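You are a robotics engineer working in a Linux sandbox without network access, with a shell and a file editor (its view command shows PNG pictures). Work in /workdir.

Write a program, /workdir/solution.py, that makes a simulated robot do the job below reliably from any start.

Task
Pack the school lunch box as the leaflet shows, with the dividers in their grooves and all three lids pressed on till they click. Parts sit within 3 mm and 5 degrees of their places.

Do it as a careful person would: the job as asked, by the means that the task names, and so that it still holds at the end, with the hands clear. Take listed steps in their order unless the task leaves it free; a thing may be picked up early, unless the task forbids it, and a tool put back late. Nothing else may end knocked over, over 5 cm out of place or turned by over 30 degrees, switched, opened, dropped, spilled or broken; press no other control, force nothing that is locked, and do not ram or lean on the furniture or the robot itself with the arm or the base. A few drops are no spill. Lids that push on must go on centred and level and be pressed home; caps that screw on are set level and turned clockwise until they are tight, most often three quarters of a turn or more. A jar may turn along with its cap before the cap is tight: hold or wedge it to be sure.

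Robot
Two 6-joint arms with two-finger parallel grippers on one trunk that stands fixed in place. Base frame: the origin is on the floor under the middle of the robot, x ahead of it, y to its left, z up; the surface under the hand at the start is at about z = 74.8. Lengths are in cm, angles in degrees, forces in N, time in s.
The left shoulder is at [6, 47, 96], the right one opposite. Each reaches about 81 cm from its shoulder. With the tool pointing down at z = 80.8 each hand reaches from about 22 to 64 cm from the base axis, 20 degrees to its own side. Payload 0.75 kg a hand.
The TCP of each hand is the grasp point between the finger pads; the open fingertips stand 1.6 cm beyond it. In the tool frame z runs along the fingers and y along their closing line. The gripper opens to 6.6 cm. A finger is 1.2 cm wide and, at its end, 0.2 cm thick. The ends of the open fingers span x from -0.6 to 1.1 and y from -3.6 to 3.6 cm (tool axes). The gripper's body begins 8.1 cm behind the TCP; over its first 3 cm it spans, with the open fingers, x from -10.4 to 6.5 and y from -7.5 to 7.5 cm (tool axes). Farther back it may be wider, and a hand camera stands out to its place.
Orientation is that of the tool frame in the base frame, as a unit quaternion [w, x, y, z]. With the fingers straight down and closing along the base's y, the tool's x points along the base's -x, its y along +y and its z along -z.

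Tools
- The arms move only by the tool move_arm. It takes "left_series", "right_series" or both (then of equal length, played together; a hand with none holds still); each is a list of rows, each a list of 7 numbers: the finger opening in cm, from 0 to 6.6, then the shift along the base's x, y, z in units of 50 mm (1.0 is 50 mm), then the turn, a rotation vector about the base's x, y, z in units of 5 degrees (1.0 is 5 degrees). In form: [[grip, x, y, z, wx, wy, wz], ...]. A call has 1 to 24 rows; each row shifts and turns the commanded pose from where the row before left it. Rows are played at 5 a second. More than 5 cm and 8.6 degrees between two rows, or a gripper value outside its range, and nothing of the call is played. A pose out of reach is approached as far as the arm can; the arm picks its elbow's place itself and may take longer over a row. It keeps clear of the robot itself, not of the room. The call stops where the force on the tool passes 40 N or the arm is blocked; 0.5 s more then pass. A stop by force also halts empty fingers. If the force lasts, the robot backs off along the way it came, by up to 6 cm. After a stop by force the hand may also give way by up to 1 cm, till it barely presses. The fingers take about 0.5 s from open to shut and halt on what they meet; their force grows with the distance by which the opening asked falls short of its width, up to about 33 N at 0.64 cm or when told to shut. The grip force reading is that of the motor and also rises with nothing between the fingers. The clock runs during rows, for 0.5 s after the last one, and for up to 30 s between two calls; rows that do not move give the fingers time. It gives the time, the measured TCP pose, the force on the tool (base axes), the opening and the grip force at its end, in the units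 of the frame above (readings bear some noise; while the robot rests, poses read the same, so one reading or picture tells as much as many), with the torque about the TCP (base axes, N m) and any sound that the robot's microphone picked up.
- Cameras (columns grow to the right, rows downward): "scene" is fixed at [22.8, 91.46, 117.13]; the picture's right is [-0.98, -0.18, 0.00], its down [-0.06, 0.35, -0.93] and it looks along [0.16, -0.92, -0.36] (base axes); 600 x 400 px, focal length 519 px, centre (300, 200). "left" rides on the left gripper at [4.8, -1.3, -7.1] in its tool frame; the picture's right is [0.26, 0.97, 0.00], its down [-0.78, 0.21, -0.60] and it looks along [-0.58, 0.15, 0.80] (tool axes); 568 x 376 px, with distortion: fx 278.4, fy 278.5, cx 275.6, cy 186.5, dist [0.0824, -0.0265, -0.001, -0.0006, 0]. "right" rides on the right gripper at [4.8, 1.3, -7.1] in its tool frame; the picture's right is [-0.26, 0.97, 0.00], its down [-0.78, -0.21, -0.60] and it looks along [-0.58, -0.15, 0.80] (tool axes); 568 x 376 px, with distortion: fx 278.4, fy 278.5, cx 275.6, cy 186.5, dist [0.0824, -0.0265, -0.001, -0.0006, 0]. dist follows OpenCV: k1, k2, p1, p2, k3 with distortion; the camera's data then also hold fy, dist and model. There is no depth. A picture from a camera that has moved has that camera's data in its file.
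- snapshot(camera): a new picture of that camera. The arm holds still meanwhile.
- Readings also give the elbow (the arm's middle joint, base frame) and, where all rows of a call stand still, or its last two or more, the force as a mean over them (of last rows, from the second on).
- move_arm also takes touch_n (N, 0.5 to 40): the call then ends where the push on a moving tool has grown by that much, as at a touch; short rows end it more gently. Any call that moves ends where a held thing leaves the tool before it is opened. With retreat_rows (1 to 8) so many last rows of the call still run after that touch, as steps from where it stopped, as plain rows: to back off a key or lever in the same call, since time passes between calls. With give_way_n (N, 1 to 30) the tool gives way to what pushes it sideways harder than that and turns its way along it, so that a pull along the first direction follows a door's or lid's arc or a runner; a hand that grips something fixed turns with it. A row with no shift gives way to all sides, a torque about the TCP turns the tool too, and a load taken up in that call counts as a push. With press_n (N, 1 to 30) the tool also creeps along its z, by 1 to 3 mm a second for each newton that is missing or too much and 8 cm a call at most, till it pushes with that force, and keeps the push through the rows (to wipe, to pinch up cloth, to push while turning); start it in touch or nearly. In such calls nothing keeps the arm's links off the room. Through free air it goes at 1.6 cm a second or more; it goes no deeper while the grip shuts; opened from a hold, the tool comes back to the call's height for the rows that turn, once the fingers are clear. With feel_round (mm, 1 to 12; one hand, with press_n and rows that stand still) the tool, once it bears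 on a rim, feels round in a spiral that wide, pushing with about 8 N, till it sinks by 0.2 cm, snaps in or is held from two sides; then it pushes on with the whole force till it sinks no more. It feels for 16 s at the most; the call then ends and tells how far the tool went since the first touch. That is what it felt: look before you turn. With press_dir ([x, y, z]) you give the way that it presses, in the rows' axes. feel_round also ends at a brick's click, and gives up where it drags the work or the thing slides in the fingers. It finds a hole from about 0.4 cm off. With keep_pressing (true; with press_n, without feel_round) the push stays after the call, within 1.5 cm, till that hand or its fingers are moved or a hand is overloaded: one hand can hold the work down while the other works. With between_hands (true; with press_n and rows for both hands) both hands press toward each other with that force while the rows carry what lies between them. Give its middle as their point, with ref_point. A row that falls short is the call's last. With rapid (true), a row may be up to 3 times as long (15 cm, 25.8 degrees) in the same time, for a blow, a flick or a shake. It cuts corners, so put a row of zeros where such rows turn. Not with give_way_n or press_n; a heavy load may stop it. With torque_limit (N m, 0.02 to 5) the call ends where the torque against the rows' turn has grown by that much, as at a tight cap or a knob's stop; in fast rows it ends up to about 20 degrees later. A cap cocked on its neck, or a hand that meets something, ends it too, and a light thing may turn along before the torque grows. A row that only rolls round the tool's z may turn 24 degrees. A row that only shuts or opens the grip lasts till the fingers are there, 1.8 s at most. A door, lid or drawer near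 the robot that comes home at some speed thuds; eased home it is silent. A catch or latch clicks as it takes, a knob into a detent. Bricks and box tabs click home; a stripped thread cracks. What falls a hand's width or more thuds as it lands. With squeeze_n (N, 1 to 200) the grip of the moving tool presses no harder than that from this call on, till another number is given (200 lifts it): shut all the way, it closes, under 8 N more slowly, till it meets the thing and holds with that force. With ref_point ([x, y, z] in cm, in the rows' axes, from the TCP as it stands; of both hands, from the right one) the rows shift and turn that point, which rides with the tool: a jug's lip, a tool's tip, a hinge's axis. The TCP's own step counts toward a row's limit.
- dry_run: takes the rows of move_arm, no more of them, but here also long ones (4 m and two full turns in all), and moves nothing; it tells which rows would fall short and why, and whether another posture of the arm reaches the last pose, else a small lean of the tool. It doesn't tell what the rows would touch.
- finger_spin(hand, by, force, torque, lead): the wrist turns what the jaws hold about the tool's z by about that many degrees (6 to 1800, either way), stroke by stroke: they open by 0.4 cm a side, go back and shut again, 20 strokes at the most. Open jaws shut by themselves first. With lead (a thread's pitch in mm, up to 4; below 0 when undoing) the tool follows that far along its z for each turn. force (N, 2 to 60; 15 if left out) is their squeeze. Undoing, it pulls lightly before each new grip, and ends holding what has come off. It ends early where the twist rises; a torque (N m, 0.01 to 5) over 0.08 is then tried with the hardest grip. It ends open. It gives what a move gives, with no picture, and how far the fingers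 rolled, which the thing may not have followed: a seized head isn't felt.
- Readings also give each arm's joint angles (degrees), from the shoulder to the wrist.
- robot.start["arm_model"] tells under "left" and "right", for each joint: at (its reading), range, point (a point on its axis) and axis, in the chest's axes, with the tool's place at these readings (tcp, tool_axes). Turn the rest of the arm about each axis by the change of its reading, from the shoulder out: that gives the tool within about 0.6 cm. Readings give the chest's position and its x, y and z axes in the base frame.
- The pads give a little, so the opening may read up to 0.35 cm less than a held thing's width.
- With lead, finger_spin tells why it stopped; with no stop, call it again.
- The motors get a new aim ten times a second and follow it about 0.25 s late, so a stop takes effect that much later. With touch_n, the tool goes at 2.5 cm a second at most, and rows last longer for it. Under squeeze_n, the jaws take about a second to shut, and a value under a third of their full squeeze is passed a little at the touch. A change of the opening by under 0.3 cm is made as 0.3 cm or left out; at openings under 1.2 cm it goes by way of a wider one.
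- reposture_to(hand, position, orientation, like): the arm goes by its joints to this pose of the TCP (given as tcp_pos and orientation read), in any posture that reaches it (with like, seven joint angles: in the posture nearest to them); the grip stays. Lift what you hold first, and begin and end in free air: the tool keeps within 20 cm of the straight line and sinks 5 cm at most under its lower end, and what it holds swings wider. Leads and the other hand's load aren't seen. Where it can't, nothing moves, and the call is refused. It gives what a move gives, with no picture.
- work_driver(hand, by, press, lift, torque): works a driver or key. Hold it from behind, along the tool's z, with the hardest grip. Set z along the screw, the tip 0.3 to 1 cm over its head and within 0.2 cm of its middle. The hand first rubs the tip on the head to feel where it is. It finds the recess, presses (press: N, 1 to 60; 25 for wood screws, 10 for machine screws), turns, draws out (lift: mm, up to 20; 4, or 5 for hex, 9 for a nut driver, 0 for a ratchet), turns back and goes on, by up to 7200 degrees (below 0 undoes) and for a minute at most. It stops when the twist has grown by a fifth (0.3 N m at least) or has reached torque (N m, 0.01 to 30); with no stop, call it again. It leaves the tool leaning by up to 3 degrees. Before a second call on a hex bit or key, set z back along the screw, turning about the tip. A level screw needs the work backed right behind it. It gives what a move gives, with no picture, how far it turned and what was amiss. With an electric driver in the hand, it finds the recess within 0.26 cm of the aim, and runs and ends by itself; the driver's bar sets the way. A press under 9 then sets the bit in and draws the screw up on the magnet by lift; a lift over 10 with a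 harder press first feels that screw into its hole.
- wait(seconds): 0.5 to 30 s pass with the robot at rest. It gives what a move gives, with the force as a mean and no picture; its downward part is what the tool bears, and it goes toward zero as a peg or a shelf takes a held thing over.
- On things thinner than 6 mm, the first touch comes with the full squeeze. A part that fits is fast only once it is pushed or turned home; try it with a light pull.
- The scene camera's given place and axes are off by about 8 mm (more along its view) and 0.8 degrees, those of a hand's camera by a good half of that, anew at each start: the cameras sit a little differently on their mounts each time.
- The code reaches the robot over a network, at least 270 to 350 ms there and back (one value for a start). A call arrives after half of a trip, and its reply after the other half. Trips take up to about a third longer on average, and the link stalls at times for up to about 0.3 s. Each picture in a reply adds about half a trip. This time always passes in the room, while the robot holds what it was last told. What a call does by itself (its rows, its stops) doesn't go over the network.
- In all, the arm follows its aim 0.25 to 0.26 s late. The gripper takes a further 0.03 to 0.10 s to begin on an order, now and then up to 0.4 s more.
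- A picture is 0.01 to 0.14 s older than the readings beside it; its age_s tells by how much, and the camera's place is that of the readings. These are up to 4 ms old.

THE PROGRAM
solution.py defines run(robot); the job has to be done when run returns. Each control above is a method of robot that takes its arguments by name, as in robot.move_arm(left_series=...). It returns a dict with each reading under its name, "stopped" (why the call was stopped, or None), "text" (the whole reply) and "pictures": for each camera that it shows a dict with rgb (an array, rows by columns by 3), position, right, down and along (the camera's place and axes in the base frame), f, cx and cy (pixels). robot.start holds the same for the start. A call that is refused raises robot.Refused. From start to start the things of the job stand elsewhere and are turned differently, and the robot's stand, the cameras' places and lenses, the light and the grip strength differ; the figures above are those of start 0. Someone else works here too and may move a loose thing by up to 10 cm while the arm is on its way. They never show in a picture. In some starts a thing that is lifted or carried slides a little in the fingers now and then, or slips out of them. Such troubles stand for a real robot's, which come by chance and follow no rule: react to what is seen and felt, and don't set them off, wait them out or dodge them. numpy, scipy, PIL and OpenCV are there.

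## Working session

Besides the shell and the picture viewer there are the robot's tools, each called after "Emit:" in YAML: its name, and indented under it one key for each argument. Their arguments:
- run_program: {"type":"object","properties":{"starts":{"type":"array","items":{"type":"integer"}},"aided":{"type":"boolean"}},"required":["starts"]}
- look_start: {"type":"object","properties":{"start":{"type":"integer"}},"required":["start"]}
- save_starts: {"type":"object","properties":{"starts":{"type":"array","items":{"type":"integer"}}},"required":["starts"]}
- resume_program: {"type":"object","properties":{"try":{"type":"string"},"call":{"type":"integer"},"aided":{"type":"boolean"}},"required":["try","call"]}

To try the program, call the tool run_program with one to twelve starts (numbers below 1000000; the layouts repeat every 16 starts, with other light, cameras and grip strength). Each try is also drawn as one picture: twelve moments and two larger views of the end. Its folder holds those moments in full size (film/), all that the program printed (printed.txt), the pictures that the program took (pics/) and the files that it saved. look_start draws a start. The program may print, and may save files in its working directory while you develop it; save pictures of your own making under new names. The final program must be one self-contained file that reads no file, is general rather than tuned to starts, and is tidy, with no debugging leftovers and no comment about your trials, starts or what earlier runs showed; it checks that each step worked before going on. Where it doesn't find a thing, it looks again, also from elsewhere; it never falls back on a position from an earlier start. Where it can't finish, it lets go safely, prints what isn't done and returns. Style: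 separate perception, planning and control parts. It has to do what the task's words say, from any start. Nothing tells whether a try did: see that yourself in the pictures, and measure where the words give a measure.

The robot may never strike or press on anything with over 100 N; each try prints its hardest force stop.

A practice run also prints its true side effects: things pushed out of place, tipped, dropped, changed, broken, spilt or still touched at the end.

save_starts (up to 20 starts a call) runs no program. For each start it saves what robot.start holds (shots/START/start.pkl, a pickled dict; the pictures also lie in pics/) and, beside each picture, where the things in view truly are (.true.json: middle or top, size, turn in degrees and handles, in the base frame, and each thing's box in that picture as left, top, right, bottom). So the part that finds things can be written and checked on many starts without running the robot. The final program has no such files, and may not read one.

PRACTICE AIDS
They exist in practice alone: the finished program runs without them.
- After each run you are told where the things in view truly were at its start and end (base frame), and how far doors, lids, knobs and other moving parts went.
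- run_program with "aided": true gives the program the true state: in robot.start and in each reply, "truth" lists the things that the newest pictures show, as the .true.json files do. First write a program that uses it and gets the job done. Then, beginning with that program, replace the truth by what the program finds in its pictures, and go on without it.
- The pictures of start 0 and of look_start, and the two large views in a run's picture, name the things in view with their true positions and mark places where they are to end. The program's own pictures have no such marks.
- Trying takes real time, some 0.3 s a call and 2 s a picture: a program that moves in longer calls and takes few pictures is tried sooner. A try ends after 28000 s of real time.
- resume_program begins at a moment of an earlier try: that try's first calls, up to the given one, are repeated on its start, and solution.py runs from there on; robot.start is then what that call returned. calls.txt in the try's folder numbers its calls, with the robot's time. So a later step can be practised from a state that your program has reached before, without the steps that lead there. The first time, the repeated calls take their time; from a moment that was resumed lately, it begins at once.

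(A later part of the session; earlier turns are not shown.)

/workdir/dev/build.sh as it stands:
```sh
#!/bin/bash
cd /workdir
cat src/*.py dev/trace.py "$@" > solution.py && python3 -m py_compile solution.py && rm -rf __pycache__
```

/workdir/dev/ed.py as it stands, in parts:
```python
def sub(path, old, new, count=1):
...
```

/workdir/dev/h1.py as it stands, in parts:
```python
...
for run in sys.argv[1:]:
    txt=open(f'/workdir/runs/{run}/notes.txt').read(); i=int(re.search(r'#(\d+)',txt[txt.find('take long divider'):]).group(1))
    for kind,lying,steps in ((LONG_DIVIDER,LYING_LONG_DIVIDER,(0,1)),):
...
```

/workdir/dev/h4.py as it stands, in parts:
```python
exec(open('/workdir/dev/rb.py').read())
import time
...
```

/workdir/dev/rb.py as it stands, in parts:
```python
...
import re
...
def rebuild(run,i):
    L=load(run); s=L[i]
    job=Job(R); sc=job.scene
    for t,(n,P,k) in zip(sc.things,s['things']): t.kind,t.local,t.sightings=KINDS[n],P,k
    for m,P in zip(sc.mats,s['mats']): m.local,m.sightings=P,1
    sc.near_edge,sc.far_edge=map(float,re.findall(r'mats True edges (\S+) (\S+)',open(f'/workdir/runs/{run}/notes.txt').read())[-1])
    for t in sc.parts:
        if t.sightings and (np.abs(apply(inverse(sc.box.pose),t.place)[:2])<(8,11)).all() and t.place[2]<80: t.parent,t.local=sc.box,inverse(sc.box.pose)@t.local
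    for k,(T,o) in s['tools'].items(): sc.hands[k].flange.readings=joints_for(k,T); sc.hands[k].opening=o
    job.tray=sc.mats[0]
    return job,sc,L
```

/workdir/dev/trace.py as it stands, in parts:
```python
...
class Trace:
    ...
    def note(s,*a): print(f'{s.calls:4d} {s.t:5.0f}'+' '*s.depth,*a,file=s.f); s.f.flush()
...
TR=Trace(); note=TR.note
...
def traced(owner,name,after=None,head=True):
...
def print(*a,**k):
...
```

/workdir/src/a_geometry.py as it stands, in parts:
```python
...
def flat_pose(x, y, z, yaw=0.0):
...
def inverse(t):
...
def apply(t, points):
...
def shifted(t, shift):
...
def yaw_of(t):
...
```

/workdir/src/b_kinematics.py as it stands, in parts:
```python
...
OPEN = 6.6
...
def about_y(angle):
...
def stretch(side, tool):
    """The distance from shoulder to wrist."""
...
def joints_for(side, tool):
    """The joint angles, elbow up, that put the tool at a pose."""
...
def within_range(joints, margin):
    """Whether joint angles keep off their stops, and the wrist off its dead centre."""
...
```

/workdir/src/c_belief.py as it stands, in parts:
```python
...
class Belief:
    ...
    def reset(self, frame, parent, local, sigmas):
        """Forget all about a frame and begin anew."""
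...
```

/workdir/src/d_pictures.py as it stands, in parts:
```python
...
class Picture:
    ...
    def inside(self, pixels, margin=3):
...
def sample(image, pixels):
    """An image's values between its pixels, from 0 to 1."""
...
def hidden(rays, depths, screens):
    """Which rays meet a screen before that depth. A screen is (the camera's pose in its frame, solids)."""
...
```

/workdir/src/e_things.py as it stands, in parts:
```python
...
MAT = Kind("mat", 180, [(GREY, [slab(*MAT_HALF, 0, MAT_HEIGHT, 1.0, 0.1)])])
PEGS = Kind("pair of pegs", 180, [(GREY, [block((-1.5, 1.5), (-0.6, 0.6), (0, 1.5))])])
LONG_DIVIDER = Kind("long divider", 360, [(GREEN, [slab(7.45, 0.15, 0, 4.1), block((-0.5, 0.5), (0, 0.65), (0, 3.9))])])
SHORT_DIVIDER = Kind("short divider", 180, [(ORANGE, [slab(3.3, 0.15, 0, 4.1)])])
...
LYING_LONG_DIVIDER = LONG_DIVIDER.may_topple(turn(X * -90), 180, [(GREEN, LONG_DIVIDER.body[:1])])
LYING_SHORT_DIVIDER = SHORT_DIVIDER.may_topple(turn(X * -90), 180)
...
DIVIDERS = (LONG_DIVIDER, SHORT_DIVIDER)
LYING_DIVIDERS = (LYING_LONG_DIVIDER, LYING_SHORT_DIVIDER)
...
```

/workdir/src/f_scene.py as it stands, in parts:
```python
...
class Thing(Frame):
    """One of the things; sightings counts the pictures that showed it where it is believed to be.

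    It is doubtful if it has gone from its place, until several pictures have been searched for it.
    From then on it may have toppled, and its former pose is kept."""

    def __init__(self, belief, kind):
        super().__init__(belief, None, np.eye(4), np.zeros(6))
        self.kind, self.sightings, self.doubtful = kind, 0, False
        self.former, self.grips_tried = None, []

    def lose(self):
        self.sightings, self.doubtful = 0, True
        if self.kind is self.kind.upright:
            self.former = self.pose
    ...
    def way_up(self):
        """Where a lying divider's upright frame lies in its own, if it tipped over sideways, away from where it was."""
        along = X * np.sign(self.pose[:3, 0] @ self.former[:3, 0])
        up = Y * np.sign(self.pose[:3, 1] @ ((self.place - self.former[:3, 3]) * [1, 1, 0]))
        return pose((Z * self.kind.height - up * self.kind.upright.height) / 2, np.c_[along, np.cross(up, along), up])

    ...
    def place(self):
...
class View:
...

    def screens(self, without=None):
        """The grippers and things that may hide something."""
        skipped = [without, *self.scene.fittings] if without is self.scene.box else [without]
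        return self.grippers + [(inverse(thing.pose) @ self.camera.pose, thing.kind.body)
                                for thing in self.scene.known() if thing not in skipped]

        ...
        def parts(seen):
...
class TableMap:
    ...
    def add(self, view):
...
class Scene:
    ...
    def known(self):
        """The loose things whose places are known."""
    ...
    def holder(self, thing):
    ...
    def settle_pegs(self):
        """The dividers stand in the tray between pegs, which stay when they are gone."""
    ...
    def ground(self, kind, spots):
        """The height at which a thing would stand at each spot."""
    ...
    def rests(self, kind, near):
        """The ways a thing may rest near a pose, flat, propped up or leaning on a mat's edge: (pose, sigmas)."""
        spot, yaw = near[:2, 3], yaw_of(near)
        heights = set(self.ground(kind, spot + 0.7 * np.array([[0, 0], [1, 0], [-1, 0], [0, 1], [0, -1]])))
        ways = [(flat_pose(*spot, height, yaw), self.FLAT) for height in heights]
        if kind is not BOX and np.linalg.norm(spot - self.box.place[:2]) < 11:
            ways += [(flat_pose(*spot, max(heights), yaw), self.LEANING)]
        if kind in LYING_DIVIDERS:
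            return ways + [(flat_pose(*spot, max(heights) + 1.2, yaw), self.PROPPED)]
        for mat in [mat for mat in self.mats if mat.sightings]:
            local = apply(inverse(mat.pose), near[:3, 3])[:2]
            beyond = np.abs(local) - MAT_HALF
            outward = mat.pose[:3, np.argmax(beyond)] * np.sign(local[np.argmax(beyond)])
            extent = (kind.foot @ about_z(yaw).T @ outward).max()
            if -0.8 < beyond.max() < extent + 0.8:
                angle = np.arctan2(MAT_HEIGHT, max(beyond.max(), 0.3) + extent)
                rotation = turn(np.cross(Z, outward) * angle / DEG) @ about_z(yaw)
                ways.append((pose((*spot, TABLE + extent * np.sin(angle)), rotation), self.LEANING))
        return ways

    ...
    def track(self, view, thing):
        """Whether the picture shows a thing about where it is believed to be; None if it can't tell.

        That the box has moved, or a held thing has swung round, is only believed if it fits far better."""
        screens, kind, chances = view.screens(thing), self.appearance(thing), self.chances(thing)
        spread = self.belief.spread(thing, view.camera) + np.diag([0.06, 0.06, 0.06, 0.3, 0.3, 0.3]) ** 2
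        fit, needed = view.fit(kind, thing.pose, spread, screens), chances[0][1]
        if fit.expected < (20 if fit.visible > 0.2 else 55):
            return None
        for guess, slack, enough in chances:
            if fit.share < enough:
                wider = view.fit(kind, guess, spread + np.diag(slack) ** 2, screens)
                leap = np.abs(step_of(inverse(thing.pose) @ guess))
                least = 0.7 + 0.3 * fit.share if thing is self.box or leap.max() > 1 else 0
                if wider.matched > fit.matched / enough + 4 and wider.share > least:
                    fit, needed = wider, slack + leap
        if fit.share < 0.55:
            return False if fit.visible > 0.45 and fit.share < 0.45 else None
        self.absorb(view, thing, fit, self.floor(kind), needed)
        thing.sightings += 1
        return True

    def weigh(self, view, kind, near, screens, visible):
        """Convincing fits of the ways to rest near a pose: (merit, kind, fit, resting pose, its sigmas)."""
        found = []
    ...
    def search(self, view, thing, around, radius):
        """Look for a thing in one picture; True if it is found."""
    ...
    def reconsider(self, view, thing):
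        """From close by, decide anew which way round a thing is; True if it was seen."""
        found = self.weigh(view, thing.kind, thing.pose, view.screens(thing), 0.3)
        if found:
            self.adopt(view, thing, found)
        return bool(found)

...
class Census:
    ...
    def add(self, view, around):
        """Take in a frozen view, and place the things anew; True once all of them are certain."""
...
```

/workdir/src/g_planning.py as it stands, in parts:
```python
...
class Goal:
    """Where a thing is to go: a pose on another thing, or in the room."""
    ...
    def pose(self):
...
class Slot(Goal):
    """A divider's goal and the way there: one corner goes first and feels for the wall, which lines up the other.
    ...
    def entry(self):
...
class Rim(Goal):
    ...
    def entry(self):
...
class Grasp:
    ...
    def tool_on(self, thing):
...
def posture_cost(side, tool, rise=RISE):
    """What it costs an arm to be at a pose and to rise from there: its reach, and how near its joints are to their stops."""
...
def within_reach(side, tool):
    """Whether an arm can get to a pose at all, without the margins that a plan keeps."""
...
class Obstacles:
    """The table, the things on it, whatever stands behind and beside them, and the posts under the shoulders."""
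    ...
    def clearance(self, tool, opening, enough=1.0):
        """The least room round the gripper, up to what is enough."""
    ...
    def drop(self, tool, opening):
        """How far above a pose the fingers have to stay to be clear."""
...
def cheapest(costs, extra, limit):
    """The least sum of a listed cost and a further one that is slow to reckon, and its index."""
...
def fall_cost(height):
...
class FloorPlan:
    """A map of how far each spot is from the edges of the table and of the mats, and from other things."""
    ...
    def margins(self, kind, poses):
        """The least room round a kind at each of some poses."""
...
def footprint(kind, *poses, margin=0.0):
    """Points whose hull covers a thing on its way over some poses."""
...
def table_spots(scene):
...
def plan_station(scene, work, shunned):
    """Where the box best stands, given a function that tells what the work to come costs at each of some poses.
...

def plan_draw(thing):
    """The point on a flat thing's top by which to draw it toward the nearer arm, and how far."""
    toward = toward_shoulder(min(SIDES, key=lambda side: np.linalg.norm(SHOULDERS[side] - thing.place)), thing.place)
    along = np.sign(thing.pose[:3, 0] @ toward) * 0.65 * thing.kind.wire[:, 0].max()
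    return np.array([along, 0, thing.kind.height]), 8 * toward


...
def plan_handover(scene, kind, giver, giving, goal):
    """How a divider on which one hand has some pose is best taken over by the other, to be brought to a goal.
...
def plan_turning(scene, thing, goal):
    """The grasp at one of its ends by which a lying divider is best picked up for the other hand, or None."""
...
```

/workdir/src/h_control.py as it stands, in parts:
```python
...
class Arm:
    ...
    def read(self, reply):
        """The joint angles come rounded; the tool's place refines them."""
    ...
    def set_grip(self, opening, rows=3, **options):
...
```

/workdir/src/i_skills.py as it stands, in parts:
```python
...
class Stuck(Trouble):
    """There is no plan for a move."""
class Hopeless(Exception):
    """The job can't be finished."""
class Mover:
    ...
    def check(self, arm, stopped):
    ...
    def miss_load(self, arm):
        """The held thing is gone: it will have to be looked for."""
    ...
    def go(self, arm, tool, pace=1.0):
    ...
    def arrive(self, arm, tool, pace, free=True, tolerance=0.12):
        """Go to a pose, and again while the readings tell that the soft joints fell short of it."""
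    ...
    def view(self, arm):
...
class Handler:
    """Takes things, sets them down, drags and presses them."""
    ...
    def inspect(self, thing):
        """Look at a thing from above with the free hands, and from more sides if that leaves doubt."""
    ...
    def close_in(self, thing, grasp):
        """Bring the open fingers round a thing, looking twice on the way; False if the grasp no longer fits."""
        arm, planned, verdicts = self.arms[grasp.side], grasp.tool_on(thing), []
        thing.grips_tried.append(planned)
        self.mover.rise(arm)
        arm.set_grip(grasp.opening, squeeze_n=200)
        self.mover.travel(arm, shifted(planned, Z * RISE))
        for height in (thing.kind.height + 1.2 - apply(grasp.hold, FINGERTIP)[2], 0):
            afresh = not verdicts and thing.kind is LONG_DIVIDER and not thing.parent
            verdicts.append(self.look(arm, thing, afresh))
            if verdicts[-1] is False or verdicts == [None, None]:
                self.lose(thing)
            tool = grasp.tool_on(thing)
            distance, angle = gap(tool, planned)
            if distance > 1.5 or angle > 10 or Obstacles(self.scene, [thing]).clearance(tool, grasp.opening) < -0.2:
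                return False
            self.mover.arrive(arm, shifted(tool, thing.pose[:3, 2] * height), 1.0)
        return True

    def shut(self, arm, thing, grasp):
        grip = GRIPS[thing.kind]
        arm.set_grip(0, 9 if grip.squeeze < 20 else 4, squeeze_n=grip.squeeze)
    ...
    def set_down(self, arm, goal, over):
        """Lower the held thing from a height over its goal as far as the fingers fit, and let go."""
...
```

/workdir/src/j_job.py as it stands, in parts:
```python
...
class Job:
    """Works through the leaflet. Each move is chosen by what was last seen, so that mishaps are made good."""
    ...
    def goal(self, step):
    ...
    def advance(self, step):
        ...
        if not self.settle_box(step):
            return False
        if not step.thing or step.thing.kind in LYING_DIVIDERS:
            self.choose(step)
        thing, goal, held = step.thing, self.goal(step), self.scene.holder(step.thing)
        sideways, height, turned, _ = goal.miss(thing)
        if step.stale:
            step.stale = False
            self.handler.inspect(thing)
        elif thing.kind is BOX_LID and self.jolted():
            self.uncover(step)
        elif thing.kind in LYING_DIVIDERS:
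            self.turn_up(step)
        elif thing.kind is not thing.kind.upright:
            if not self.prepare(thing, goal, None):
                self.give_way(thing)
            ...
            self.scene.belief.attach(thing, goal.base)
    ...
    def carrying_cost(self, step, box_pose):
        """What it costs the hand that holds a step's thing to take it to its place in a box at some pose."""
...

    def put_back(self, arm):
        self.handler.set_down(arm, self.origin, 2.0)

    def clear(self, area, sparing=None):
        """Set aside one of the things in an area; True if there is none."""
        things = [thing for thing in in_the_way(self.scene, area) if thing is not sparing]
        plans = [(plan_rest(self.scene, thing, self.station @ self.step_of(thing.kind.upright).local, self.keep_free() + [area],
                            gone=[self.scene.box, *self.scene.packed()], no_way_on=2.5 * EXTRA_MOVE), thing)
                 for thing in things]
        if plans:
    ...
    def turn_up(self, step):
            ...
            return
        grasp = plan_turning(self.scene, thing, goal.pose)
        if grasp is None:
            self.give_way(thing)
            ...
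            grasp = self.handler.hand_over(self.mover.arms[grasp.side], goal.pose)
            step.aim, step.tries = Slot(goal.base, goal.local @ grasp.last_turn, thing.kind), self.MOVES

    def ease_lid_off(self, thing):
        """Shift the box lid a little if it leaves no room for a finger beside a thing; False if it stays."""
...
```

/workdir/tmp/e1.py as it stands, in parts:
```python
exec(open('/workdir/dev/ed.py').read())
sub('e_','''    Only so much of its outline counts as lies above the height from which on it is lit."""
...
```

```bash
cd /workdir; cat > /tmp/e4.py <<'EOF'
exec(open('/workdir/dev/ed.py').read())
sub('f_','''        self.former, self.grips_tried = None, []

    def lose(self):
        self.sightings, self.doubtful = 0, True
''','''        self.former, self.grips_tried, self.groove_seen = None, [], []

    def lose(self):
        self.sightings, self.doubtful, self.groove_seen = 0, True, []
''')
sub('f_','''        """Where a lying divider's upright frame lies in its own, if it tipped over sideways, away from where it was."""
        along = X * np.sign(self.pose[:3, 0] @ self.former[:3, 0])
        up = Y * np.sign(self.pose[:3, 1] @ ((self.place - self.former[:3, 3]) * [1, 1, 0]))
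''','''        """Where a lying divider's upright frame lies in its own, if it tipped over sideways.

        Its groove tells to which side; else it is taken to have tipped away from where it was."""
        along = X * np.sign(self.pose[:3, 0] @ self.former[:3, 0])
        up = Y * np.sign(self.pose[:3, 1] @ ((self.place - self.former[:3, 3]) * [1, 1, 0]))
        if self.groove_seen:
            up = np.cross(along, Z if np.mean(self.groove_seen) > 0.4 else -Z)
''')
sub('f_','''    def screens(self, without=None):''','''    def groove_on(self, divider):
        """For each of some lines along a lying divider's face that nothing hides, whether a dark groove crosses it."""
        lines = np.array([np.linspace((-2, y, 0.5), (2, y, 0.5), 41) for y in (-1.2, 0, 1.2)])
        ahead = apply(inverse(self.camera.pose) @ divider.pose, lines)
        pixels = self.picture.pixels(ahead)
        clear = self.picture.inside(pixels) & ~hidden(ahead / ahead[..., 2:], ahead[..., 2] - 0.3, self.screens(divider))
        green = sample(self.picture.rgb, pixels)[..., 1]
        dips = (green < 0.8 * cv2.morphologyEx(green, cv2.MORPH_CLOSE, np.ones((1, 13)))).any(1)
        return dips[clear.all(1)].tolist()

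    def screens(self, without=None):''')
sub('f_','''        thing.sightings += 1
        return True
''','''        thing.sightings += 1
        if thing.kind is LYING_LONG_DIVIDER and not self.holder(thing):
            thing.groove_seen += view.groove_on(thing)
        return True
''')
sub('f_','''        ways = [(flat_pose(*spot, height, yaw), self.FLAT) for height in heights]
''','''        if kind in DIVIDERS and any(np.linalg.norm(pegs.place[:2] - spot) < 6 for pegs in self.pegs):
            heights.add(max(heights) + PEGS.height)
        ways = [(flat_pose(*spot, height, yaw), self.FLAT) for height in heights]
''')
sub('e_','(-0.6, 0.6), (0, 1.5))','(-0.6, 0.6), (0, 1.2))')
sub('f_','''        found = self.weigh(view, thing.kind, thing.pose, view.screens(thing), 0.3)
''','''        found = [entry for entry in self.weigh(view, thing.kind, thing.pose, view.screens(thing), 0.3)
                 if not self.pegs or abs(entry[3][2, 3] - thing.place[2]) < PEGS.height / 2]
''')
sub('f_','''                 if not self.pegs or abs(''','''                 if abs(''')
sub('i_','''            self.mover.arrive(arm, shifted(tool, thing.pose[:3, 2] * height), 1.0)
        return True
''','''            self.mover.arrive(arm, shifted(tool, thing.pose[:3, 2] * height), 1.0)
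        if thing.kind in LYING_DIVIDERS:
            self.mover.check(arm, arm.go(shifted(tool, Z * -0.35), 0.3, free=False))
        return True
''')
sub('g_','''def plan_draw(thing):''','''def plan_spot(scene, hand):
    """The free spot on which a hand can most easily set down what it holds, or None."""
    thing, spots = hand.held, table_spots(scene)
    floor = FloorPlan(scene, [footprint(part.kind, part.pose) for part in scene.known() + scene.pegs if part is not thing])
    poses = np.array([flat_pose(*place, yaw_of(thing.pose)) for place in np.c_[spots, scene.ground(thing.kind, spots)]])
    poses, obstacles = poses[floor.margins(thing.kind, poses) > 0.8], Obstacles(scene)
    tools = poses @ inverse(thing.local)
    _, index = cheapest([posture_cost(hand.side, tool) for tool in tools],
                        lambda k: fall_cost(obstacles.drop(tools[k], hand.opening + 1)), np.inf)
    return None if index is None else poses[index]


def plan_draw(thing):''')
sub('j_','''    def put_back(self, arm):
        self.handler.set_down(arm, self.origin, 2.0)
''','''    def put_back(self, arm):
        """Set the held thing down where it was taken, or else on any free spot."""
        if not self.origin or not within_reach(arm.side, self.origin.pose @ inverse(arm.hand.held.local)):
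            spot = plan_spot(self.scene, arm.hand)
            if spot is None:
                raise Stuck(f"there is no room for the {arm.hand.held.kind.name}")
            self.origin = Goal(None, spot)
        self.handler.set_down(arm, self.origin, 2.0)
''')
sub('j_','''        grasp = plan_turning(self.scene, thing, goal.pose)
''','''        self.handler.inspect(thing)
        grasp = plan_turning(self.scene, thing, goal.pose)
''')
sub('j_','''            step.aim, step.tries = Slot(goal.base, goal.local @ grasp.last_turn, thing.kind), self.MOVES
''','''            step.aim, step.tries = Slot(goal.base, goal.local @ grasp.last_turn, thing.kind), self.MOVES
            self.origin = None
''')
EOF
python3 /tmp/e4.py; grep -n "def reconsider" -A9 src/f_scene.py
cat > dev/h6.py <<'EOF'
exec(open('/workdir/dev/rb.py').read())
# can the right hand reach the second slots, and can it put a divider down?
import time
for run in sys.argv[1:]:
    txt=open(f'/workdir/runs/{run}/notes.txt').read(); i=int(re.search(r'#(\d+)',txt[txt.find('take long divider'):]).group(1))
    for kind,lying,k in ((LONG_DIVIDER,LYING_LONG_DIVIDER,1),(SHORT_DIVIDER,LYING_SHORT_DIVIDER,3)):
        job,sc,L=rebuild(run,i); sc.settle_pegs(); job.station=sc.box.pose
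        ts=[t for t in sc.parts if t.kind is kind]
        if kind is SHORT_DIVIDER: sc.parts[0].sightings=sc.parts[1].sightings=0
        t=min(ts,key=lambda t:t.place[0]); [setattr(x,'sightings',0) for x in ts if x is not t]; t.former=t.pose.copy()
        P=shifted(t.pose,X*2.15); P[2,3]+=1.2; t.kind,t.local=lying,P
        st=job.steps[k]; st.thing=t; G=job.goal(st)
        g=plan_turning(sc,t,G.pose)
        if not g: print(run,kind.name,'no turning'); continue
        _,gr,tool=plan_handover(sc,kind,g.side,inverse(t.pose@t.way_up())@g.tool_on(t),G.pose)
        hand=sc.hands[gr.side]; T=tool@inverse(inverse(t.pose@t.way_up())@g.tool_on(t))@gr.first_turn@gr.hold
        hand.flange.readings=joints_for(gr.side,T); hand.opening=.2; t.kind=kind
        sc.belief.reset(t,hand.tool,inverse(gr.hold),[.1]*6); hand.held=t
        st.aim=Slot(sc.box,G.local@gr.last_turn,kind); st.tries=5
        c=job.carrying_cost(st,sc.box.pose); t0=time.time()
        S=plan_station(sc,lambda poses:[min(job.carrying_cost(st,at),100) for at in poses],[])
        t1=time.time(); sp=plan_spot(sc,hand)
        print(run,kind.name,gr.side,'box',sc.box.place[:2],'cost %.1f'%c,'station',S[:2,3],'%.1f'%job.carrying_cost(st,S),'spot',sp if sp is None else sp[:3,3],'%.0fs %.0fs'%(t1-t0,time.time()-t1))
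EOF
(timeout 560 python3 dev/h6.py 022_start145 022_start147 022_start149 022_start150 022_start151 > tmp/h1a.txt 2>&1 &  timeout 560 python3 dev/h6.py 022_start152 022_start154 022_start155 022_start156 022_start159 > tmp/h1b.txt 2>&1; wait); cat tmp/h1a.txt tmp/h1b.txt
```

```text
403:    def reconsider(self, view, thing):
404-        """From close by, decide anew which way round a thing is; True if it was seen."""
405-        found = [entry for entry in self.weigh(view, thing.kind, thing.pose, view.screens(thing), 0.3)
406-                 if abs(entry[3][2, 3] - thing.place[2]) < PEGS.height / 2]
407-        if found:
408-            self.adopt(view, thing, found)
409-        return bool(found)
410-
411-    def follow(self, view, thing):
412-        """Track a thing, and look round it if it has been moved; None if the picture can't tell."""
022_start145 long divider right box [37.13 17.2 ] cost inf station [37.  10.2] 3.3 spot [47.   5.  74.8] 0s 0s
022_start145 short divider right box [37.13 17.2 ] cost 1.1 station [37.13 17.2 ] 1.1 spot [ 55. -21.  76.] 0s 0s
022_start147 long divider right box [37.06  1.85] cost 0.6 station [37.06  1.85] 0.6 spot [ 44. -26.  76.] 0s 0s
022_start147 short divider right box [37.06  1.85] cost 0.4 station [37.06  1.85] 0.4 spot [50.  -5.  74.8] 0s 0s
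022_start149 long divider right box [36.7   2.82] cost 0.7 station [36.7   2.82] 0.7 spot [ 38.5 -20.   76. ] 0s 0s
022_start149 short divider right box [36.7   2.82] cost 0.4 station [36.7   2.82] 0.4 spot [49.5 -4.  74.8] 0s 0s
022_start150 long divider right box [36.39  0.77] cost 0.2 station [36.39  0.77] 0.2 spot [ 41. -25.  76.] 0s 0s
022_start150 short divider right box [36.39  0.77] cost 0.4 station [36.39  0.77] 0.4 spot [ 54.  -10.   74.8] 0s 0s
022_start151 long divider right box [37.15 -0.37] cost 0.2 station [37.15 -0.37] 0.2 spot [ 41. -26.  76.] 0s 0s
022_start151 short divider right box [37.15 -0.37] cost 0.4 station [37.15 -0.37] 0.4 spot [50.  -5.  74.8] 0s 0s
022_start152 long divider right box [36.64  1.77] cost 0.5 station [36.64  1.77] 0.5 spot [ 48.5 -21.   76. ] 0s 0s
022_start152 short divider right box [36.64  1.77] cost 0.4 station [36.64  1.77] 0.4 spot [49.5 -4.  74.8] 0s 0s
022_start154 long divider right box [41.74 -1.64] cost 0.7 station [41.74 -1.64] 0.7 spot [ 50.5 -14.   74.8] 0s 0s
022_start154 short divider right box [41.74 -1.64] cost 0.4 station [41.74 -1.64] 0.4 spot [ 60.5 -18.   74.8] 0s 0s
022_start155 long divider right box [41.72  0.34] cost 0.9 station [41.72  0.34] 0.9 spot [ 48.5 -30.   76. ] 0s 0s
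022_start155 short divider right box [41.72  0.34] cost 0.4 station [41.72  0.34] 0.4 spot [ 61.5 -35.   76. ] 0s 0s
022_start156 long divider right box [47.2  13.08] cost inf station [47.    5.08] 1.6 spot [60.   3.  74.8] 0s 0s
022_start156 short divider right box [47.2  13.08] cost 2.9 station [47.2  13.08] 2.9 spot [ 56. -18.  76.] 0s 0s
022_start159 long divider right box [36.65 -2.25] cost 0.2 station [36.65 -2.25] 0.2 spot [ 44.5 -15.   74.8] 0s 0s
022_start159 short divider right box [36.65 -2.25] cost 0.5 station [36.65 -2.25] 0.5 spot [49.5 -4.  74.8] 0s 0s
```

```bash
cd /workdir; cat > dev/drop.py <<'EOF'


# ---------------------------------------------------------------- development: let things fall on purpose
_rng=np.random.default_rng(); _dropped=set(); _take=Handler.take
DROPS=dict(kinds=(str(_rng.choice(['long divider','short divider'])),str(_rng.choice(['purple pot','yellow pot'])),'muffin'),until=99)
def take(s,thing,grasp,lift=2.0):
    ok=_take(s,thing,grasp,lift)
    if ok and lift>1 and thing.kind.name in DROPS['kinds'] and thing.kind is thing.kind.upright and thing.kind.name not in _dropped and TR.packing==thing.kind.name:
        arm=s.arms[grasp.side]; off=_rng.uniform(-.7,.7); note('DROP',thing.kind.name,round(off,2)); _dropped.add(thing.kind.name)
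        if thing.kind in DIVIDERS: s.mover.go(arm,shifted(arm.pose,Z*3.5+arm.pose[:3,1]*off),1.5)
        else:
            up=shifted(arm.pose,Z*2.0)
            ts=[t for t in (up@pose(rotation=about_y(a)) for a in (55,-55,45,-45)) if within_range(joints_for(arm.side,t),5) and stretch(arm.side,t)<59 and Obstacles(s.scene).clearance(t,OPEN)>.3]
            s.mover.go(arm,ts[0] if ts else up,1.5)
        arm.set_grip(min(arm.release+.6,OPEN),4); s.mover.miss_load(arm)
    return ok
Handler.take=take
_pack=Job.pack
def pack(s,step):
    TR.packing=step.kind.name
    _pack(s,step)
    if s.steps.index(step)+1>=DROPS['until']: raise Hopeless('enough')
Job.pack=pack; TR.packing=None
traced(Job,'turn_up'); traced(Handler,'hand_over'); traced(Handler,'meet',lambda r,s,g,t,f,goal:note('MEET',t.hand.opening,g.hand.held.groove_seen),False)
EOF
bash dev/build.sh dev/drop.py; rm -rf backup/src_j; cp -r src backup/src_j
```

```text
(no output)
```

Emit:
run_program:
  starts: [144,145,146,148,150,153,154,157]
  aided: true

```text
start 144: the program ran to its end; ended at 2158 s after 918 calls; force stops 0; side effects: none; picture: runs/025_start144/film.png
truly, at the start (base frame, cm): teal lunch box middle [46.2, 3.8, 77.1], turned -90.0 degrees; long divider middle [34.7, 38.8, 78.0], turned 0.0 degrees; short divider middle [34.4, 24.6, 78.0], turned 0.0 degrees; long divider middle [39.0, 38.8, 78.0], turned 0.0 degrees; short divider middle [38.7, 24.6, 78.0], turned 0.0 degrees; freezer block middle [57.5, -20.4, 76.8], turned 0.0 degrees; sandwich quarter middle [33.2, -6.5, 76.2], turned 9.0 degrees; sandwich quarter middle [35.2, -36.7, 77.4], turned -90.0 degrees; purple snack pot middle [49.0, -16.4, 78.5], turned -90.0 degrees; yellow snack pot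 middle [49.0, -26.2, 78.5], turned -90.0 degrees; satsuma middle [41.6, -21.9, 78.0], turned -90.0 degrees; chocolate muffin middle [41.6, -30.5, 78.3], turned -90.0 degrees; purple pot lid middle [31.0, -27.2, 76.4], turned 133.0 degrees; yellow pot lid middle [49.0, -36.0, 76.6], turned -90.0 degrees; lunch box lid middle [51.4, 33.8, 78.5], turned -90.0 degrees; white draining board middle [46.2, 33.8, 76.0], turned -90.0 degrees
truly, at the end (base frame, cm): teal lunch box middle [38.0, 0.7, 77.1], turned -89.0 degrees; long divider middle [38.0, 4.5, 77.2], turned 91.0 degrees; short divider middle [37.9, 7.9, 77.2], turned 1.0 degrees; long divider middle [38.1, -3.2, 77.2], turned -89.0 degrees; short divider middle [38.1, -6.4, 77.2], turned 1.0 degrees; freezer block middle [38.0, 0.7, 76.0], turned -90.0 degrees; sandwich quarter middle [41.6, 0.8, 78.2], turned 91.0 degrees; sandwich quarter middle [34.5, 0.7, 78.2], turned -89.0 degrees; purple snack pot middle [41.8, 7.9, 77.7], turned -90.0 degrees; yellow snack pot middle [34.2, 7.8, 77.7], turned 2.0 degrees; satsuma middle [34.3, -6.5, 77.2], turned -75.0 degrees; chocolate muffin middle [42.0, -6.3, 77.5], turned -112.0 degrees; purple pot lid middle [41.8, 7.9, 80.2], turned 13.0 degrees; yellow pot lid middle [34.2, 7.8, 80.2], turned 2.0 degrees; lunch box lid middle [38.0, 0.7, 81.2], turned -89.0 degrees; white draining board middle [46.4, 33.8, 76.0], turned -90.0 degrees
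The lunch box is packed and closed.

start 145: the program ran to its end; ended at 1463 s after 658 calls; force stops 0; side effects: lunch dip is still touched; picture: runs/025_start145/film.png
truly, at the start (base frame, cm): teal lunch box middle [46.2, 13.8, 77.1], turned -90.0 degrees; long divider middle [34.7, 48.8, 78.0], turned 0.0 degrees; short divider middle [34.4, 34.6, 78.0], turned 0.0 degrees; long divider middle [39.0, 48.8, 78.0], turned 0.0 degrees; short divider middle [38.7, 34.6, 78.0], turned 0.0 degrees; freezer block middle [56.5, -10.6, 76.8], turned 0.0 degrees; sandwich quarter middle [31.6, -3.4, 77.4], turned -43.0 degrees; sandwich quarter middle [30.5, -31.3, 77.1], turned 174.0 degrees; purple snack pot middle [48.0, -6.6, 78.5], turned -90.0 degrees; yellow snack pot middle [48.0, -16.4, 78.5], turned -90.0 degrees; satsuma middle [40.6, -12.1, 78.0], turned -90.0 degrees; chocolate muffin middle [32.3, -16.7, 78.3], turned -159.0 degrees; purple pot lid middle [56.6, -26.2, 76.6], turned -90.0 degrees; yellow pot lid middle [48.1, -26.2, 76.6], turned -90.0 degrees; lunch box lid middle [51.4, 43.8, 78.5], turned -90.0 degrees; grey snack board middle [45.2, -16.4, 75.4], turned -90.0 degrees
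truly, at the end (base frame, cm): teal lunch box middle [37.4, 17.3, 77.1], turned -90.0 degrees; long divider middle [37.3, 21.1, 77.2], turned 90.0 degrees; short divider middle [37.3, 24.4, 77.2], turned 0.0 degrees; long divider middle [37.4, 13.5, 77.2], turned -90.0 degrees; short divider middle [37.4, 10.1, 77.2], turned 0.0 degrees; freezer block middle [37.3, 17.3, 76.0], turned 90.0 degrees; sandwich quarter middle [40.8, 17.3, 78.2], turned 90.0 degrees; sandwich quarter middle [34.1, 17.3, 78.2], turned -90.0 degrees; purple snack pot middle [41.1, 24.5, 77.7], turned -118.0 degrees; yellow snack pot middle [43.7, -50.0, 100.7], turned -180.0 degrees; satsuma middle [40.6, -12.1, 78.0], turned -90.0 degrees; chocolate muffin middle [32.3, -16.7, 78.3], turned -159.0 degrees; purple pot lid middle [56.7, -26.2, 76.6], turned -89.0 degrees; yellow pot lid middle [48.1, -26.2, 76.6], turned -90.0 degrees; lunch box lid middle [51.3, 43.8, 78.5], turned -90.0 degrees; white draining board middle [46.1, 43.8, 76.0], turned -90.0 degrees
Giving up: the yellow pot can't be put in its place.
While standing back, the right arm was stopped (out of reach).
Not done: yellow pot, purple pot lid, yellow pot lid, muffin, satsuma, box lid.

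start 146: the program ran to its end; ended at 2433 s after 1045 calls; force stops 0; side effects: none; picture: runs/025_start146/film.png
truly, at the start (base frame, cm): teal lunch box middle [51.2, 3.8, 77.1], turned -90.0 degrees; long divider middle [39.2, 40.6, 78.0], turned -2.0 degrees; short divider middle [38.6, 26.4, 78.0], turned -2.0 degrees; long divider middle [43.5, 40.4, 78.0], turned -2.0 degrees; short divider middle [42.9, 26.3, 78.0], turned -2.0 degrees; freezer block middle [62.5, -20.4, 76.8], turned 0.0 degrees; sandwich quarter middle [38.6, -23.9, 77.4], turned -31.0 degrees; sandwich quarter middle [37.8, -36.7, 77.4], turned -94.0 degrees; purple snack pot middle [54.0, -16.4, 78.5], turned -90.0 degrees; yellow snack pot middle [54.0, -26.2, 78.5], turned -90.0 degrees; satsuma middle [36.7, 4.9, 76.8], turned 58.0 degrees; chocolate muffin middle [38.6, -15.1, 78.3], turned 20.0 degrees; purple pot lid middle [62.5, -36.0, 76.6], turned -90.0 degrees; yellow pot lid middle [54.0, -36.0, 76.6], turned -90.0 degrees; lunch box lid middle [55.8, 35.1, 78.5], turned -92.0 degrees; grey snack board middle [51.2, -26.2, 75.4], turned -90.0 degrees
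truly, at the end (base frame, cm): teal lunch box middle [42.2, 0.8, 77.1], turned -90.0 degrees; long divider middle [42.1, -3.1, 77.2], turned -90.0 degrees; short divider middle [42.1, -6.3, 77.2], turned -180.0 degrees; long divider middle [42.1, 4.6, 77.2], turned 90.0 degrees; short divider middle [42.1, 7.9, 77.2], turned 1.0 degrees; freezer block middle [42.1, 0.9, 76.0], turned -90.0 degrees; sandwich quarter middle [45.7, 0.9, 78.2], turned -90.0 degrees; sandwich quarter middle [38.7, 0.7, 78.2], turned 91.0 degrees; purple snack pot middle [46.1, 7.9, 77.7], turned -15.0 degrees; yellow snack pot middle [38.2, 7.9, 77.7], turned -94.0 degrees; satsuma middle [38.5, -6.3, 77.2], turned 73.0 degrees; chocolate muffin middle [45.9, -6.2, 77.5], turned 0.0 degrees; purple pot lid middle [46.0, 7.9, 80.3], turned -14.0 degrees; yellow pot lid middle [38.2, 7.9, 80.3], turned -15.0 degrees; lunch box lid middle [42.2, 0.8, 81.1], turned -90.0 degrees; white draining board middle [50.7, 35.3, 76.0], turned -92.0 degrees
The lunch box is packed and closed.

start 148: the program ran to its end; ended at 2620 s after 1142 calls; force stops 0; side effects: none; picture: runs/025_start148/film.png
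truly, at the start (base frame, cm): teal lunch box middle [46.2, 3.8, 77.1], turned -90.0 degrees; long divider middle [34.1, 40.5, 78.0], turned 1.0 degrees; short divider middle [34.2, 26.3, 78.0], turned 1.0 degrees; long divider middle [38.4, 40.6, 78.0], turned 1.0 degrees; short divider middle [38.5, 26.4, 78.0], turned 1.0 degrees; freezer block middle [57.5, -20.4, 76.8], turned 0.0 degrees; sandwich quarter middle [35.2, -15.7, 77.4], turned -90.0 degrees; sandwich quarter middle [35.2, -36.7, 77.4], turned -90.0 degrees; purple snack pot middle [49.0, -16.4, 78.5], turned -90.0 degrees; yellow snack pot middle [49.0, -26.2, 78.5], turned -90.0 degrees; satsuma middle [32.8, -26.1, 78.0], turned 17.0 degrees; chocolate muffin middle [32.7, -7.7, 77.1], turned 171.0 degrees; purple pot lid middle [57.5, -36.0, 76.6], turned -90.0 degrees; yellow pot lid middle [49.0, -36.0, 76.6], turned -90.0 degrees; lunch box lid middle [51.0, 35.9, 78.5], turned -89.0 degrees; grey snack board middle [46.2, -26.2, 75.4], turned -90.0 degrees
truly, at the end (base frame, cm): teal lunch box middle [38.1, 1.4, 77.1], turned -90.0 degrees; long divider middle [38.1, 5.3, 77.2], turned 90.0 degrees; short divider middle [38.1, 8.5, 77.2], turned 0.0 degrees; long divider middle [38.1, -2.5, 77.2], turned -90.0 degrees; short divider middle [38.1, -5.7, 77.2], turned 0.0 degrees; freezer block middle [38.0, 1.4, 76.0], turned -90.0 degrees; sandwich quarter middle [41.5, 1.4, 78.2], turned -89.0 degrees; sandwich quarter middle [34.6, 1.4, 78.2], turned -90.0 degrees; purple snack pot middle [41.9, 8.4, 77.7], turned -161.0 degrees; satsuma middle [34.3, -5.8, 77.2], turned 19.0 degrees; chocolate muffin middle [42.0, -5.6, 77.5], turned -121.0 degrees; purple pot lid middle [41.9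, 8.4, 80.2], turned 1.0 degrees; yellow pot lid middle [34.2, 8.6, 80.3], turned 0.0 degrees; lunch box lid middle [38.1, 1.4, 81.1], turned -90.0 degrees; white draining board middle [46.0, 35.8, 76.0], turned -89.0 degrees; grey snack board middle [46.2, -26.2, 75.4], turned -90.0 degrees
The lunch box is packed and closed.

start 150: the program ran to its end; ended at 2339 s after 985 calls; force stops 0; side effects: none; picture: runs/025_start150/film.png
truly, at the start (base frame, cm): teal lunch box middle [46.2, 3.8, 77.1], turned -90.0 degrees; long divider middle [33.8, 41.2, 78.0], turned 3.0 degrees; short divider middle [34.2, 27.0, 78.0], turned 3.0 degrees; long divider middle [38.1, 41.4, 78.0], turned 3.0 degrees; short divider middle [38.5, 27.2, 78.0], turned 3.0 degrees; freezer block middle [57.5, -20.4, 76.8], turned 0.0 degrees; sandwich quarter middle [33.4, -12.9, 77.4], turned 52.0 degrees; sandwich quarter middle [32.7, -39.5, 77.4], turned 34.0 degrees; purple snack pot middle [49.0, -16.4, 78.5], turned -90.0 degrees; yellow snack pot middle [49.0, -26.2, 78.5], turned -90.0 degrees; satsuma middle [33.7, -23.9, 78.0], turned -122.0 degrees; chocolate muffin middle [41.6, -30.5, 78.3], turned -90.0 degrees; purple pot lid middle [57.5, -36.0, 76.6], turned -90.0 degrees; yellow pot lid middle [49.0, -36.0, 76.6], turned -90.0 degrees; lunch box lid middle [50.8, 37.0, 78.5], turned -87.0 degrees; grey snack board middle [46.2, -26.2, 75.4], turned -90.0 degrees
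truly, at the end (base frame, cm): teal lunch box middle [37.6, -0.3, 77.1], turned -88.0 degrees; long divider middle [37.8, -4.1, 77.2], turned -88.0 degrees; short divider middle [37.3, 6.9, 77.2], turned 2.0 degrees; long divider middle [37.5, 3.5, 77.2], turned 92.0 degrees; short divider middle [37.8, -7.4, 77.2], turned 2.0 degrees; freezer block middle [37.5, -0.2, 76.0], turned -88.0 degrees; sandwich quarter middle [41.0, -0.2, 78.2], turned 92.0 degrees; sandwich quarter middle [34.1, -0.4, 78.2], turned -88.0 degrees; purple snack pot middle [41.2, 6.9, 77.7], turned -89.0 degrees; satsuma middle [34.1, -7.4, 77.2], turned -120.0 degrees; chocolate muffin middle [41.6, -7.2, 77.5], turned -135.0 degrees; purple pot lid middle [41.1, 6.9, 80.3], turned 6.0 degrees; yellow pot lid middle [33.5, 6.9, 80.2], turned -74.0 degrees; lunch box lid middle [37.6, -0.3, 81.1], turned -88.0 degrees; white draining board middle [45.4, 36.8, 76.0], turned -87.0 degrees; grey snack board middle [46.2, -26.2, 75.4], turned -90.0 degrees
The lunch box is packed and closed.

start 153: the program ran to its end; ended at 1666 s after 663 calls; force stops 0; side effects: lunch berry on the floor; picture: runs/025_start153/film.png
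truly, at the start (base frame, cm): teal lunch box middle [46.2, -6.2, 77.1], turned -90.0 degrees; long divider middle [34.3, 30.9, 78.0], turned -1.0 degrees; short divider middle [33.8, 16.7, 78.0], turned -1.0 degrees; long divider middle [38.6, 30.8, 78.0], turned -1.0 degrees; short divider middle [38.1, 16.6, 78.0], turned -1.0 degrees; freezer block middle [57.5, -30.4, 76.8], turned 0.0 degrees; sandwich quarter middle [31.7, -18.5, 76.2], turned -126.0 degrees; sandwich quarter middle [33.1, -48.3, 77.4], turned -120.0 degrees; purple snack pot middle [29.4, -38.5, 77.9], turned 75.0 degrees; yellow snack pot middle [49.0, -36.2, 78.5], turned -90.0 degrees; satsuma middle [33.3, -30.9, 78.0], turned -174.0 degrees; chocolate muffin middle [41.6, -40.5, 78.3], turned -90.0 degrees; purple pot lid middle [57.5, -46.0, 76.6], turned -90.0 degrees; yellow pot lid middle [49.0, -46.0, 76.6], turned -90.0 degrees; lunch box lid middle [50.9, 25.6, 78.5], turned -91.0 degrees; grey snack board middle [46.2, -36.2, 75.4], turned -90.0 degrees
truly, at the end (base frame, cm): teal lunch box middle [37.8, -0.1, 77.1], turned -91.0 degrees; long divider middle [37.9, 3.7, 77.2], turned 89.0 degrees; short divider middle [38.0, 7.0, 77.2], turned -1.0 degrees; long divider middle [37.7, -4.0, 77.2], turned -91.0 degrees; freezer block middle [37.6, -0.1, 76.0], turned -91.0 degrees; sandwich quarter middle [41.2, -0.1, 78.2], turned -92.0 degrees; sandwich quarter middle [34.4, 0.0, 78.2], turned -92.0 degrees; purple snack pot middle [-57.4, -33.3, 2.5], turned 102.0 degrees; yellow snack pot middle [49.0, -36.2, 78.5], turned -90.0 degrees; satsuma middle [33.3, -30.9, 78.0], turned -174.0 degrees; chocolate muffin middle [41.6, -40.5, 78.3], turned -90.0 degrees;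 purple pot lid middle [57.5, -46.0, 76.6], turned -90.0 degrees; yellow pot lid middle [49.0, -46.0, 76.6], turned -90.0 degrees; lunch box lid middle [50.9, 25.6, 78.5], turned -91.0 degrees; grey snack board middle [46.2, -36.2, 75.4], turned -90.0 degrees; white draining board middle [45.6, 25.7, 76.0], turned -91.0 degrees
Giving up: the purple pot isn't to be seen.
Not done: purple pot, yellow pot, purple pot lid, yellow pot lid, muffin, satsuma, box lid.

start 154: the program ran to its end; ended at 1753 s after 705 calls; force stops 0; side effects: lunch berry on the floor; picture: runs/025_start154/film.png
truly, at the start (base frame, cm): teal lunch box middle [51.2, -6.2, 77.1], turned -90.0 degrees; long divider middle [39.7, 28.8, 78.0], turned 0.0 degrees; short divider middle [39.4, 14.6, 78.0], turned 0.0 degrees; long divider middle [44.0, 28.8, 78.0], turned 0.0 degrees; short divider middle [43.7, 14.6, 78.0], turned 0.0 degrees; freezer block middle [62.5, -30.4, 76.8], turned 0.0 degrees; sandwich quarter middle [37.8, -17.0, 76.2], turned -172.0 degrees; sandwich quarter middle [37.4, -51.1, 77.0], turned 90.0 degrees; purple snack pot middle [38.0, -25.0, 78.5], turned 78.0 degrees; yellow snack pot middle [54.0, -36.2, 78.5], turned -90.0 degrees; satsuma middle [46.6, -31.9, 78.0], turned -90.0 degrees; chocolate muffin middle [46.6, -40.5, 78.3], turned -90.0 degrees; purple pot lid middle [38.2, -35.6, 76.6], turned 169.0 degrees; yellow pot lid middle [54.0, -46.0, 76.6], turned -90.0 degrees; lunch box lid middle [56.4, 23.8, 78.5], turned -90.0 degrees; white draining board middle [51.2, 23.8, 76.0], turned -90.0 degrees
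truly, at the end (base frame, cm): teal lunch box middle [41.3, -9.1, 77.1], turned -90.0 degrees; long divider middle [41.3, -13.0, 77.2], turned -90.0 degrees; short divider middle [41.3, -16.3, 77.2], turned 180.0 degrees; long divider middle [41.3, -5.3, 77.2], turned 90.0 degrees; short divider middle [41.3, -2.0, 77.2], turned 0.0 degrees; freezer block middle [41.2, -9.2, 76.0], turned -90.0 degrees; sandwich quarter middle [44.8, -9.1, 78.2], turned 90.0 degrees; sandwich quarter middle [37.7, -9.2, 78.2], turned -90.0 degrees; yellow snack pot middle [54.0, -36.2, 78.5], turned -90.0 degrees; satsuma middle [46.6, -31.9, 78.0], turned -90.0 degrees; chocolate muffin middle [46.6, -40.5, 78.3], turned -90.0 degrees; purple pot lid middle [38.2, -35.6, 76.6], turned 169.0 degrees; yellow pot lid middle [54.0, -46.0, 76.6], turned -90.0 degrees; lunch box lid middle [56.3, 23.8, 78.5], turned -90.0 degrees; grey snack board middle [51.2, -36.2, 75.4], turned -90.0 degrees; white draining board middle [51.1, 23.8, 76.0], turned -90.0 degrees
Giving up: the purple pot isn't to be seen.
Not done: purple pot, yellow pot, purple pot lid, yellow pot lid, muffin, satsuma, box lid.

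start 157: the program ran to its end; ended at 2415 s after 1031 calls; force stops 0; side effects: none; picture: runs/025_start157/film.png
truly, at the start (base frame, cm): teal lunch box middle [46.2, 8.8, 77.1], turned -90.0 degrees; long divider middle [34.7, 43.8, 78.0], turned 0.0 degrees; short divider middle [34.4, 29.6, 78.0], turned 0.0 degrees; long divider middle [39.0, 43.8, 78.0], turned 0.0 degrees; short divider middle [38.7, 29.6, 78.0], turned 0.0 degrees; freezer block middle [57.5, -15.4, 76.8], turned 0.0 degrees; sandwich quarter middle [33.7, -22.5, 77.4], turned -139.0 degrees; sandwich quarter middle [35.2, -31.7, 77.4], turned -90.0 degrees; purple snack pot middle [29.4, -13.7, 77.8], turned -14.0 degrees; yellow snack pot middle [49.0, -21.2, 78.5], turned -90.0 degrees; satsuma middle [32.2, -0.3, 76.8], turned 165.0 degrees; chocolate muffin middle [41.6, -25.5, 78.3], turned -90.0 degrees; purple pot lid middle [57.5, -31.0, 76.6], turned -90.0 degrees; yellow pot lid middle [49.0, -31.0, 76.6], turned -90.0 degrees; lunch box lid middle [51.4, 38.8, 78.5], turned -90.0 degrees; grey snack board middle [46.2, -21.2, 75.4], turned -90.0 degrees
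truly, at the end (base frame, cm): teal lunch box middle [37.3, 4.8, 77.1], turned -90.0 degrees; long divider middle [37.2, 1.0, 77.2], turned -90.0 degrees; short divider middle [37.3, 12.0, 77.2], turned 0.0 degrees; long divider middle [37.3, 8.7, 77.2], turned 90.0 degrees; short divider middle [37.2, -2.3, 77.2], turned 0.0 degrees; freezer block middle [37.1, 4.8, 76.0], turned -91.0 degrees; sandwich quarter middle [40.8, 4.9, 78.2], turned 90.0 degrees; sandwich quarter middle [33.7, 4.9, 78.2], turned 90.0 degrees; purple snack pot middle [41.0, 12.0, 77.7], turned -13.0 degrees; satsuma middle [33.4, -2.2, 77.2], turned 150.0 degrees; chocolate muffin middle [41.1, -2.2, 77.5], turned -151.0 degrees; purple pot lid middle [41.0, 12.0, 80.2], turned -16.0 degrees; yellow pot lid middle [33.6, 12.0, 80.2], turned 45.0 degrees; lunch box lid middle [37.3, 4.8, 81.1], turned -90.0 degrees; white draining board middle [46.1, 38.8, 76.0], turned -90.0 degrees; grey snack board middle [46.2, -21.2, 75.4], turned -90.0 degrees
The lunch box is packed and closed.
```

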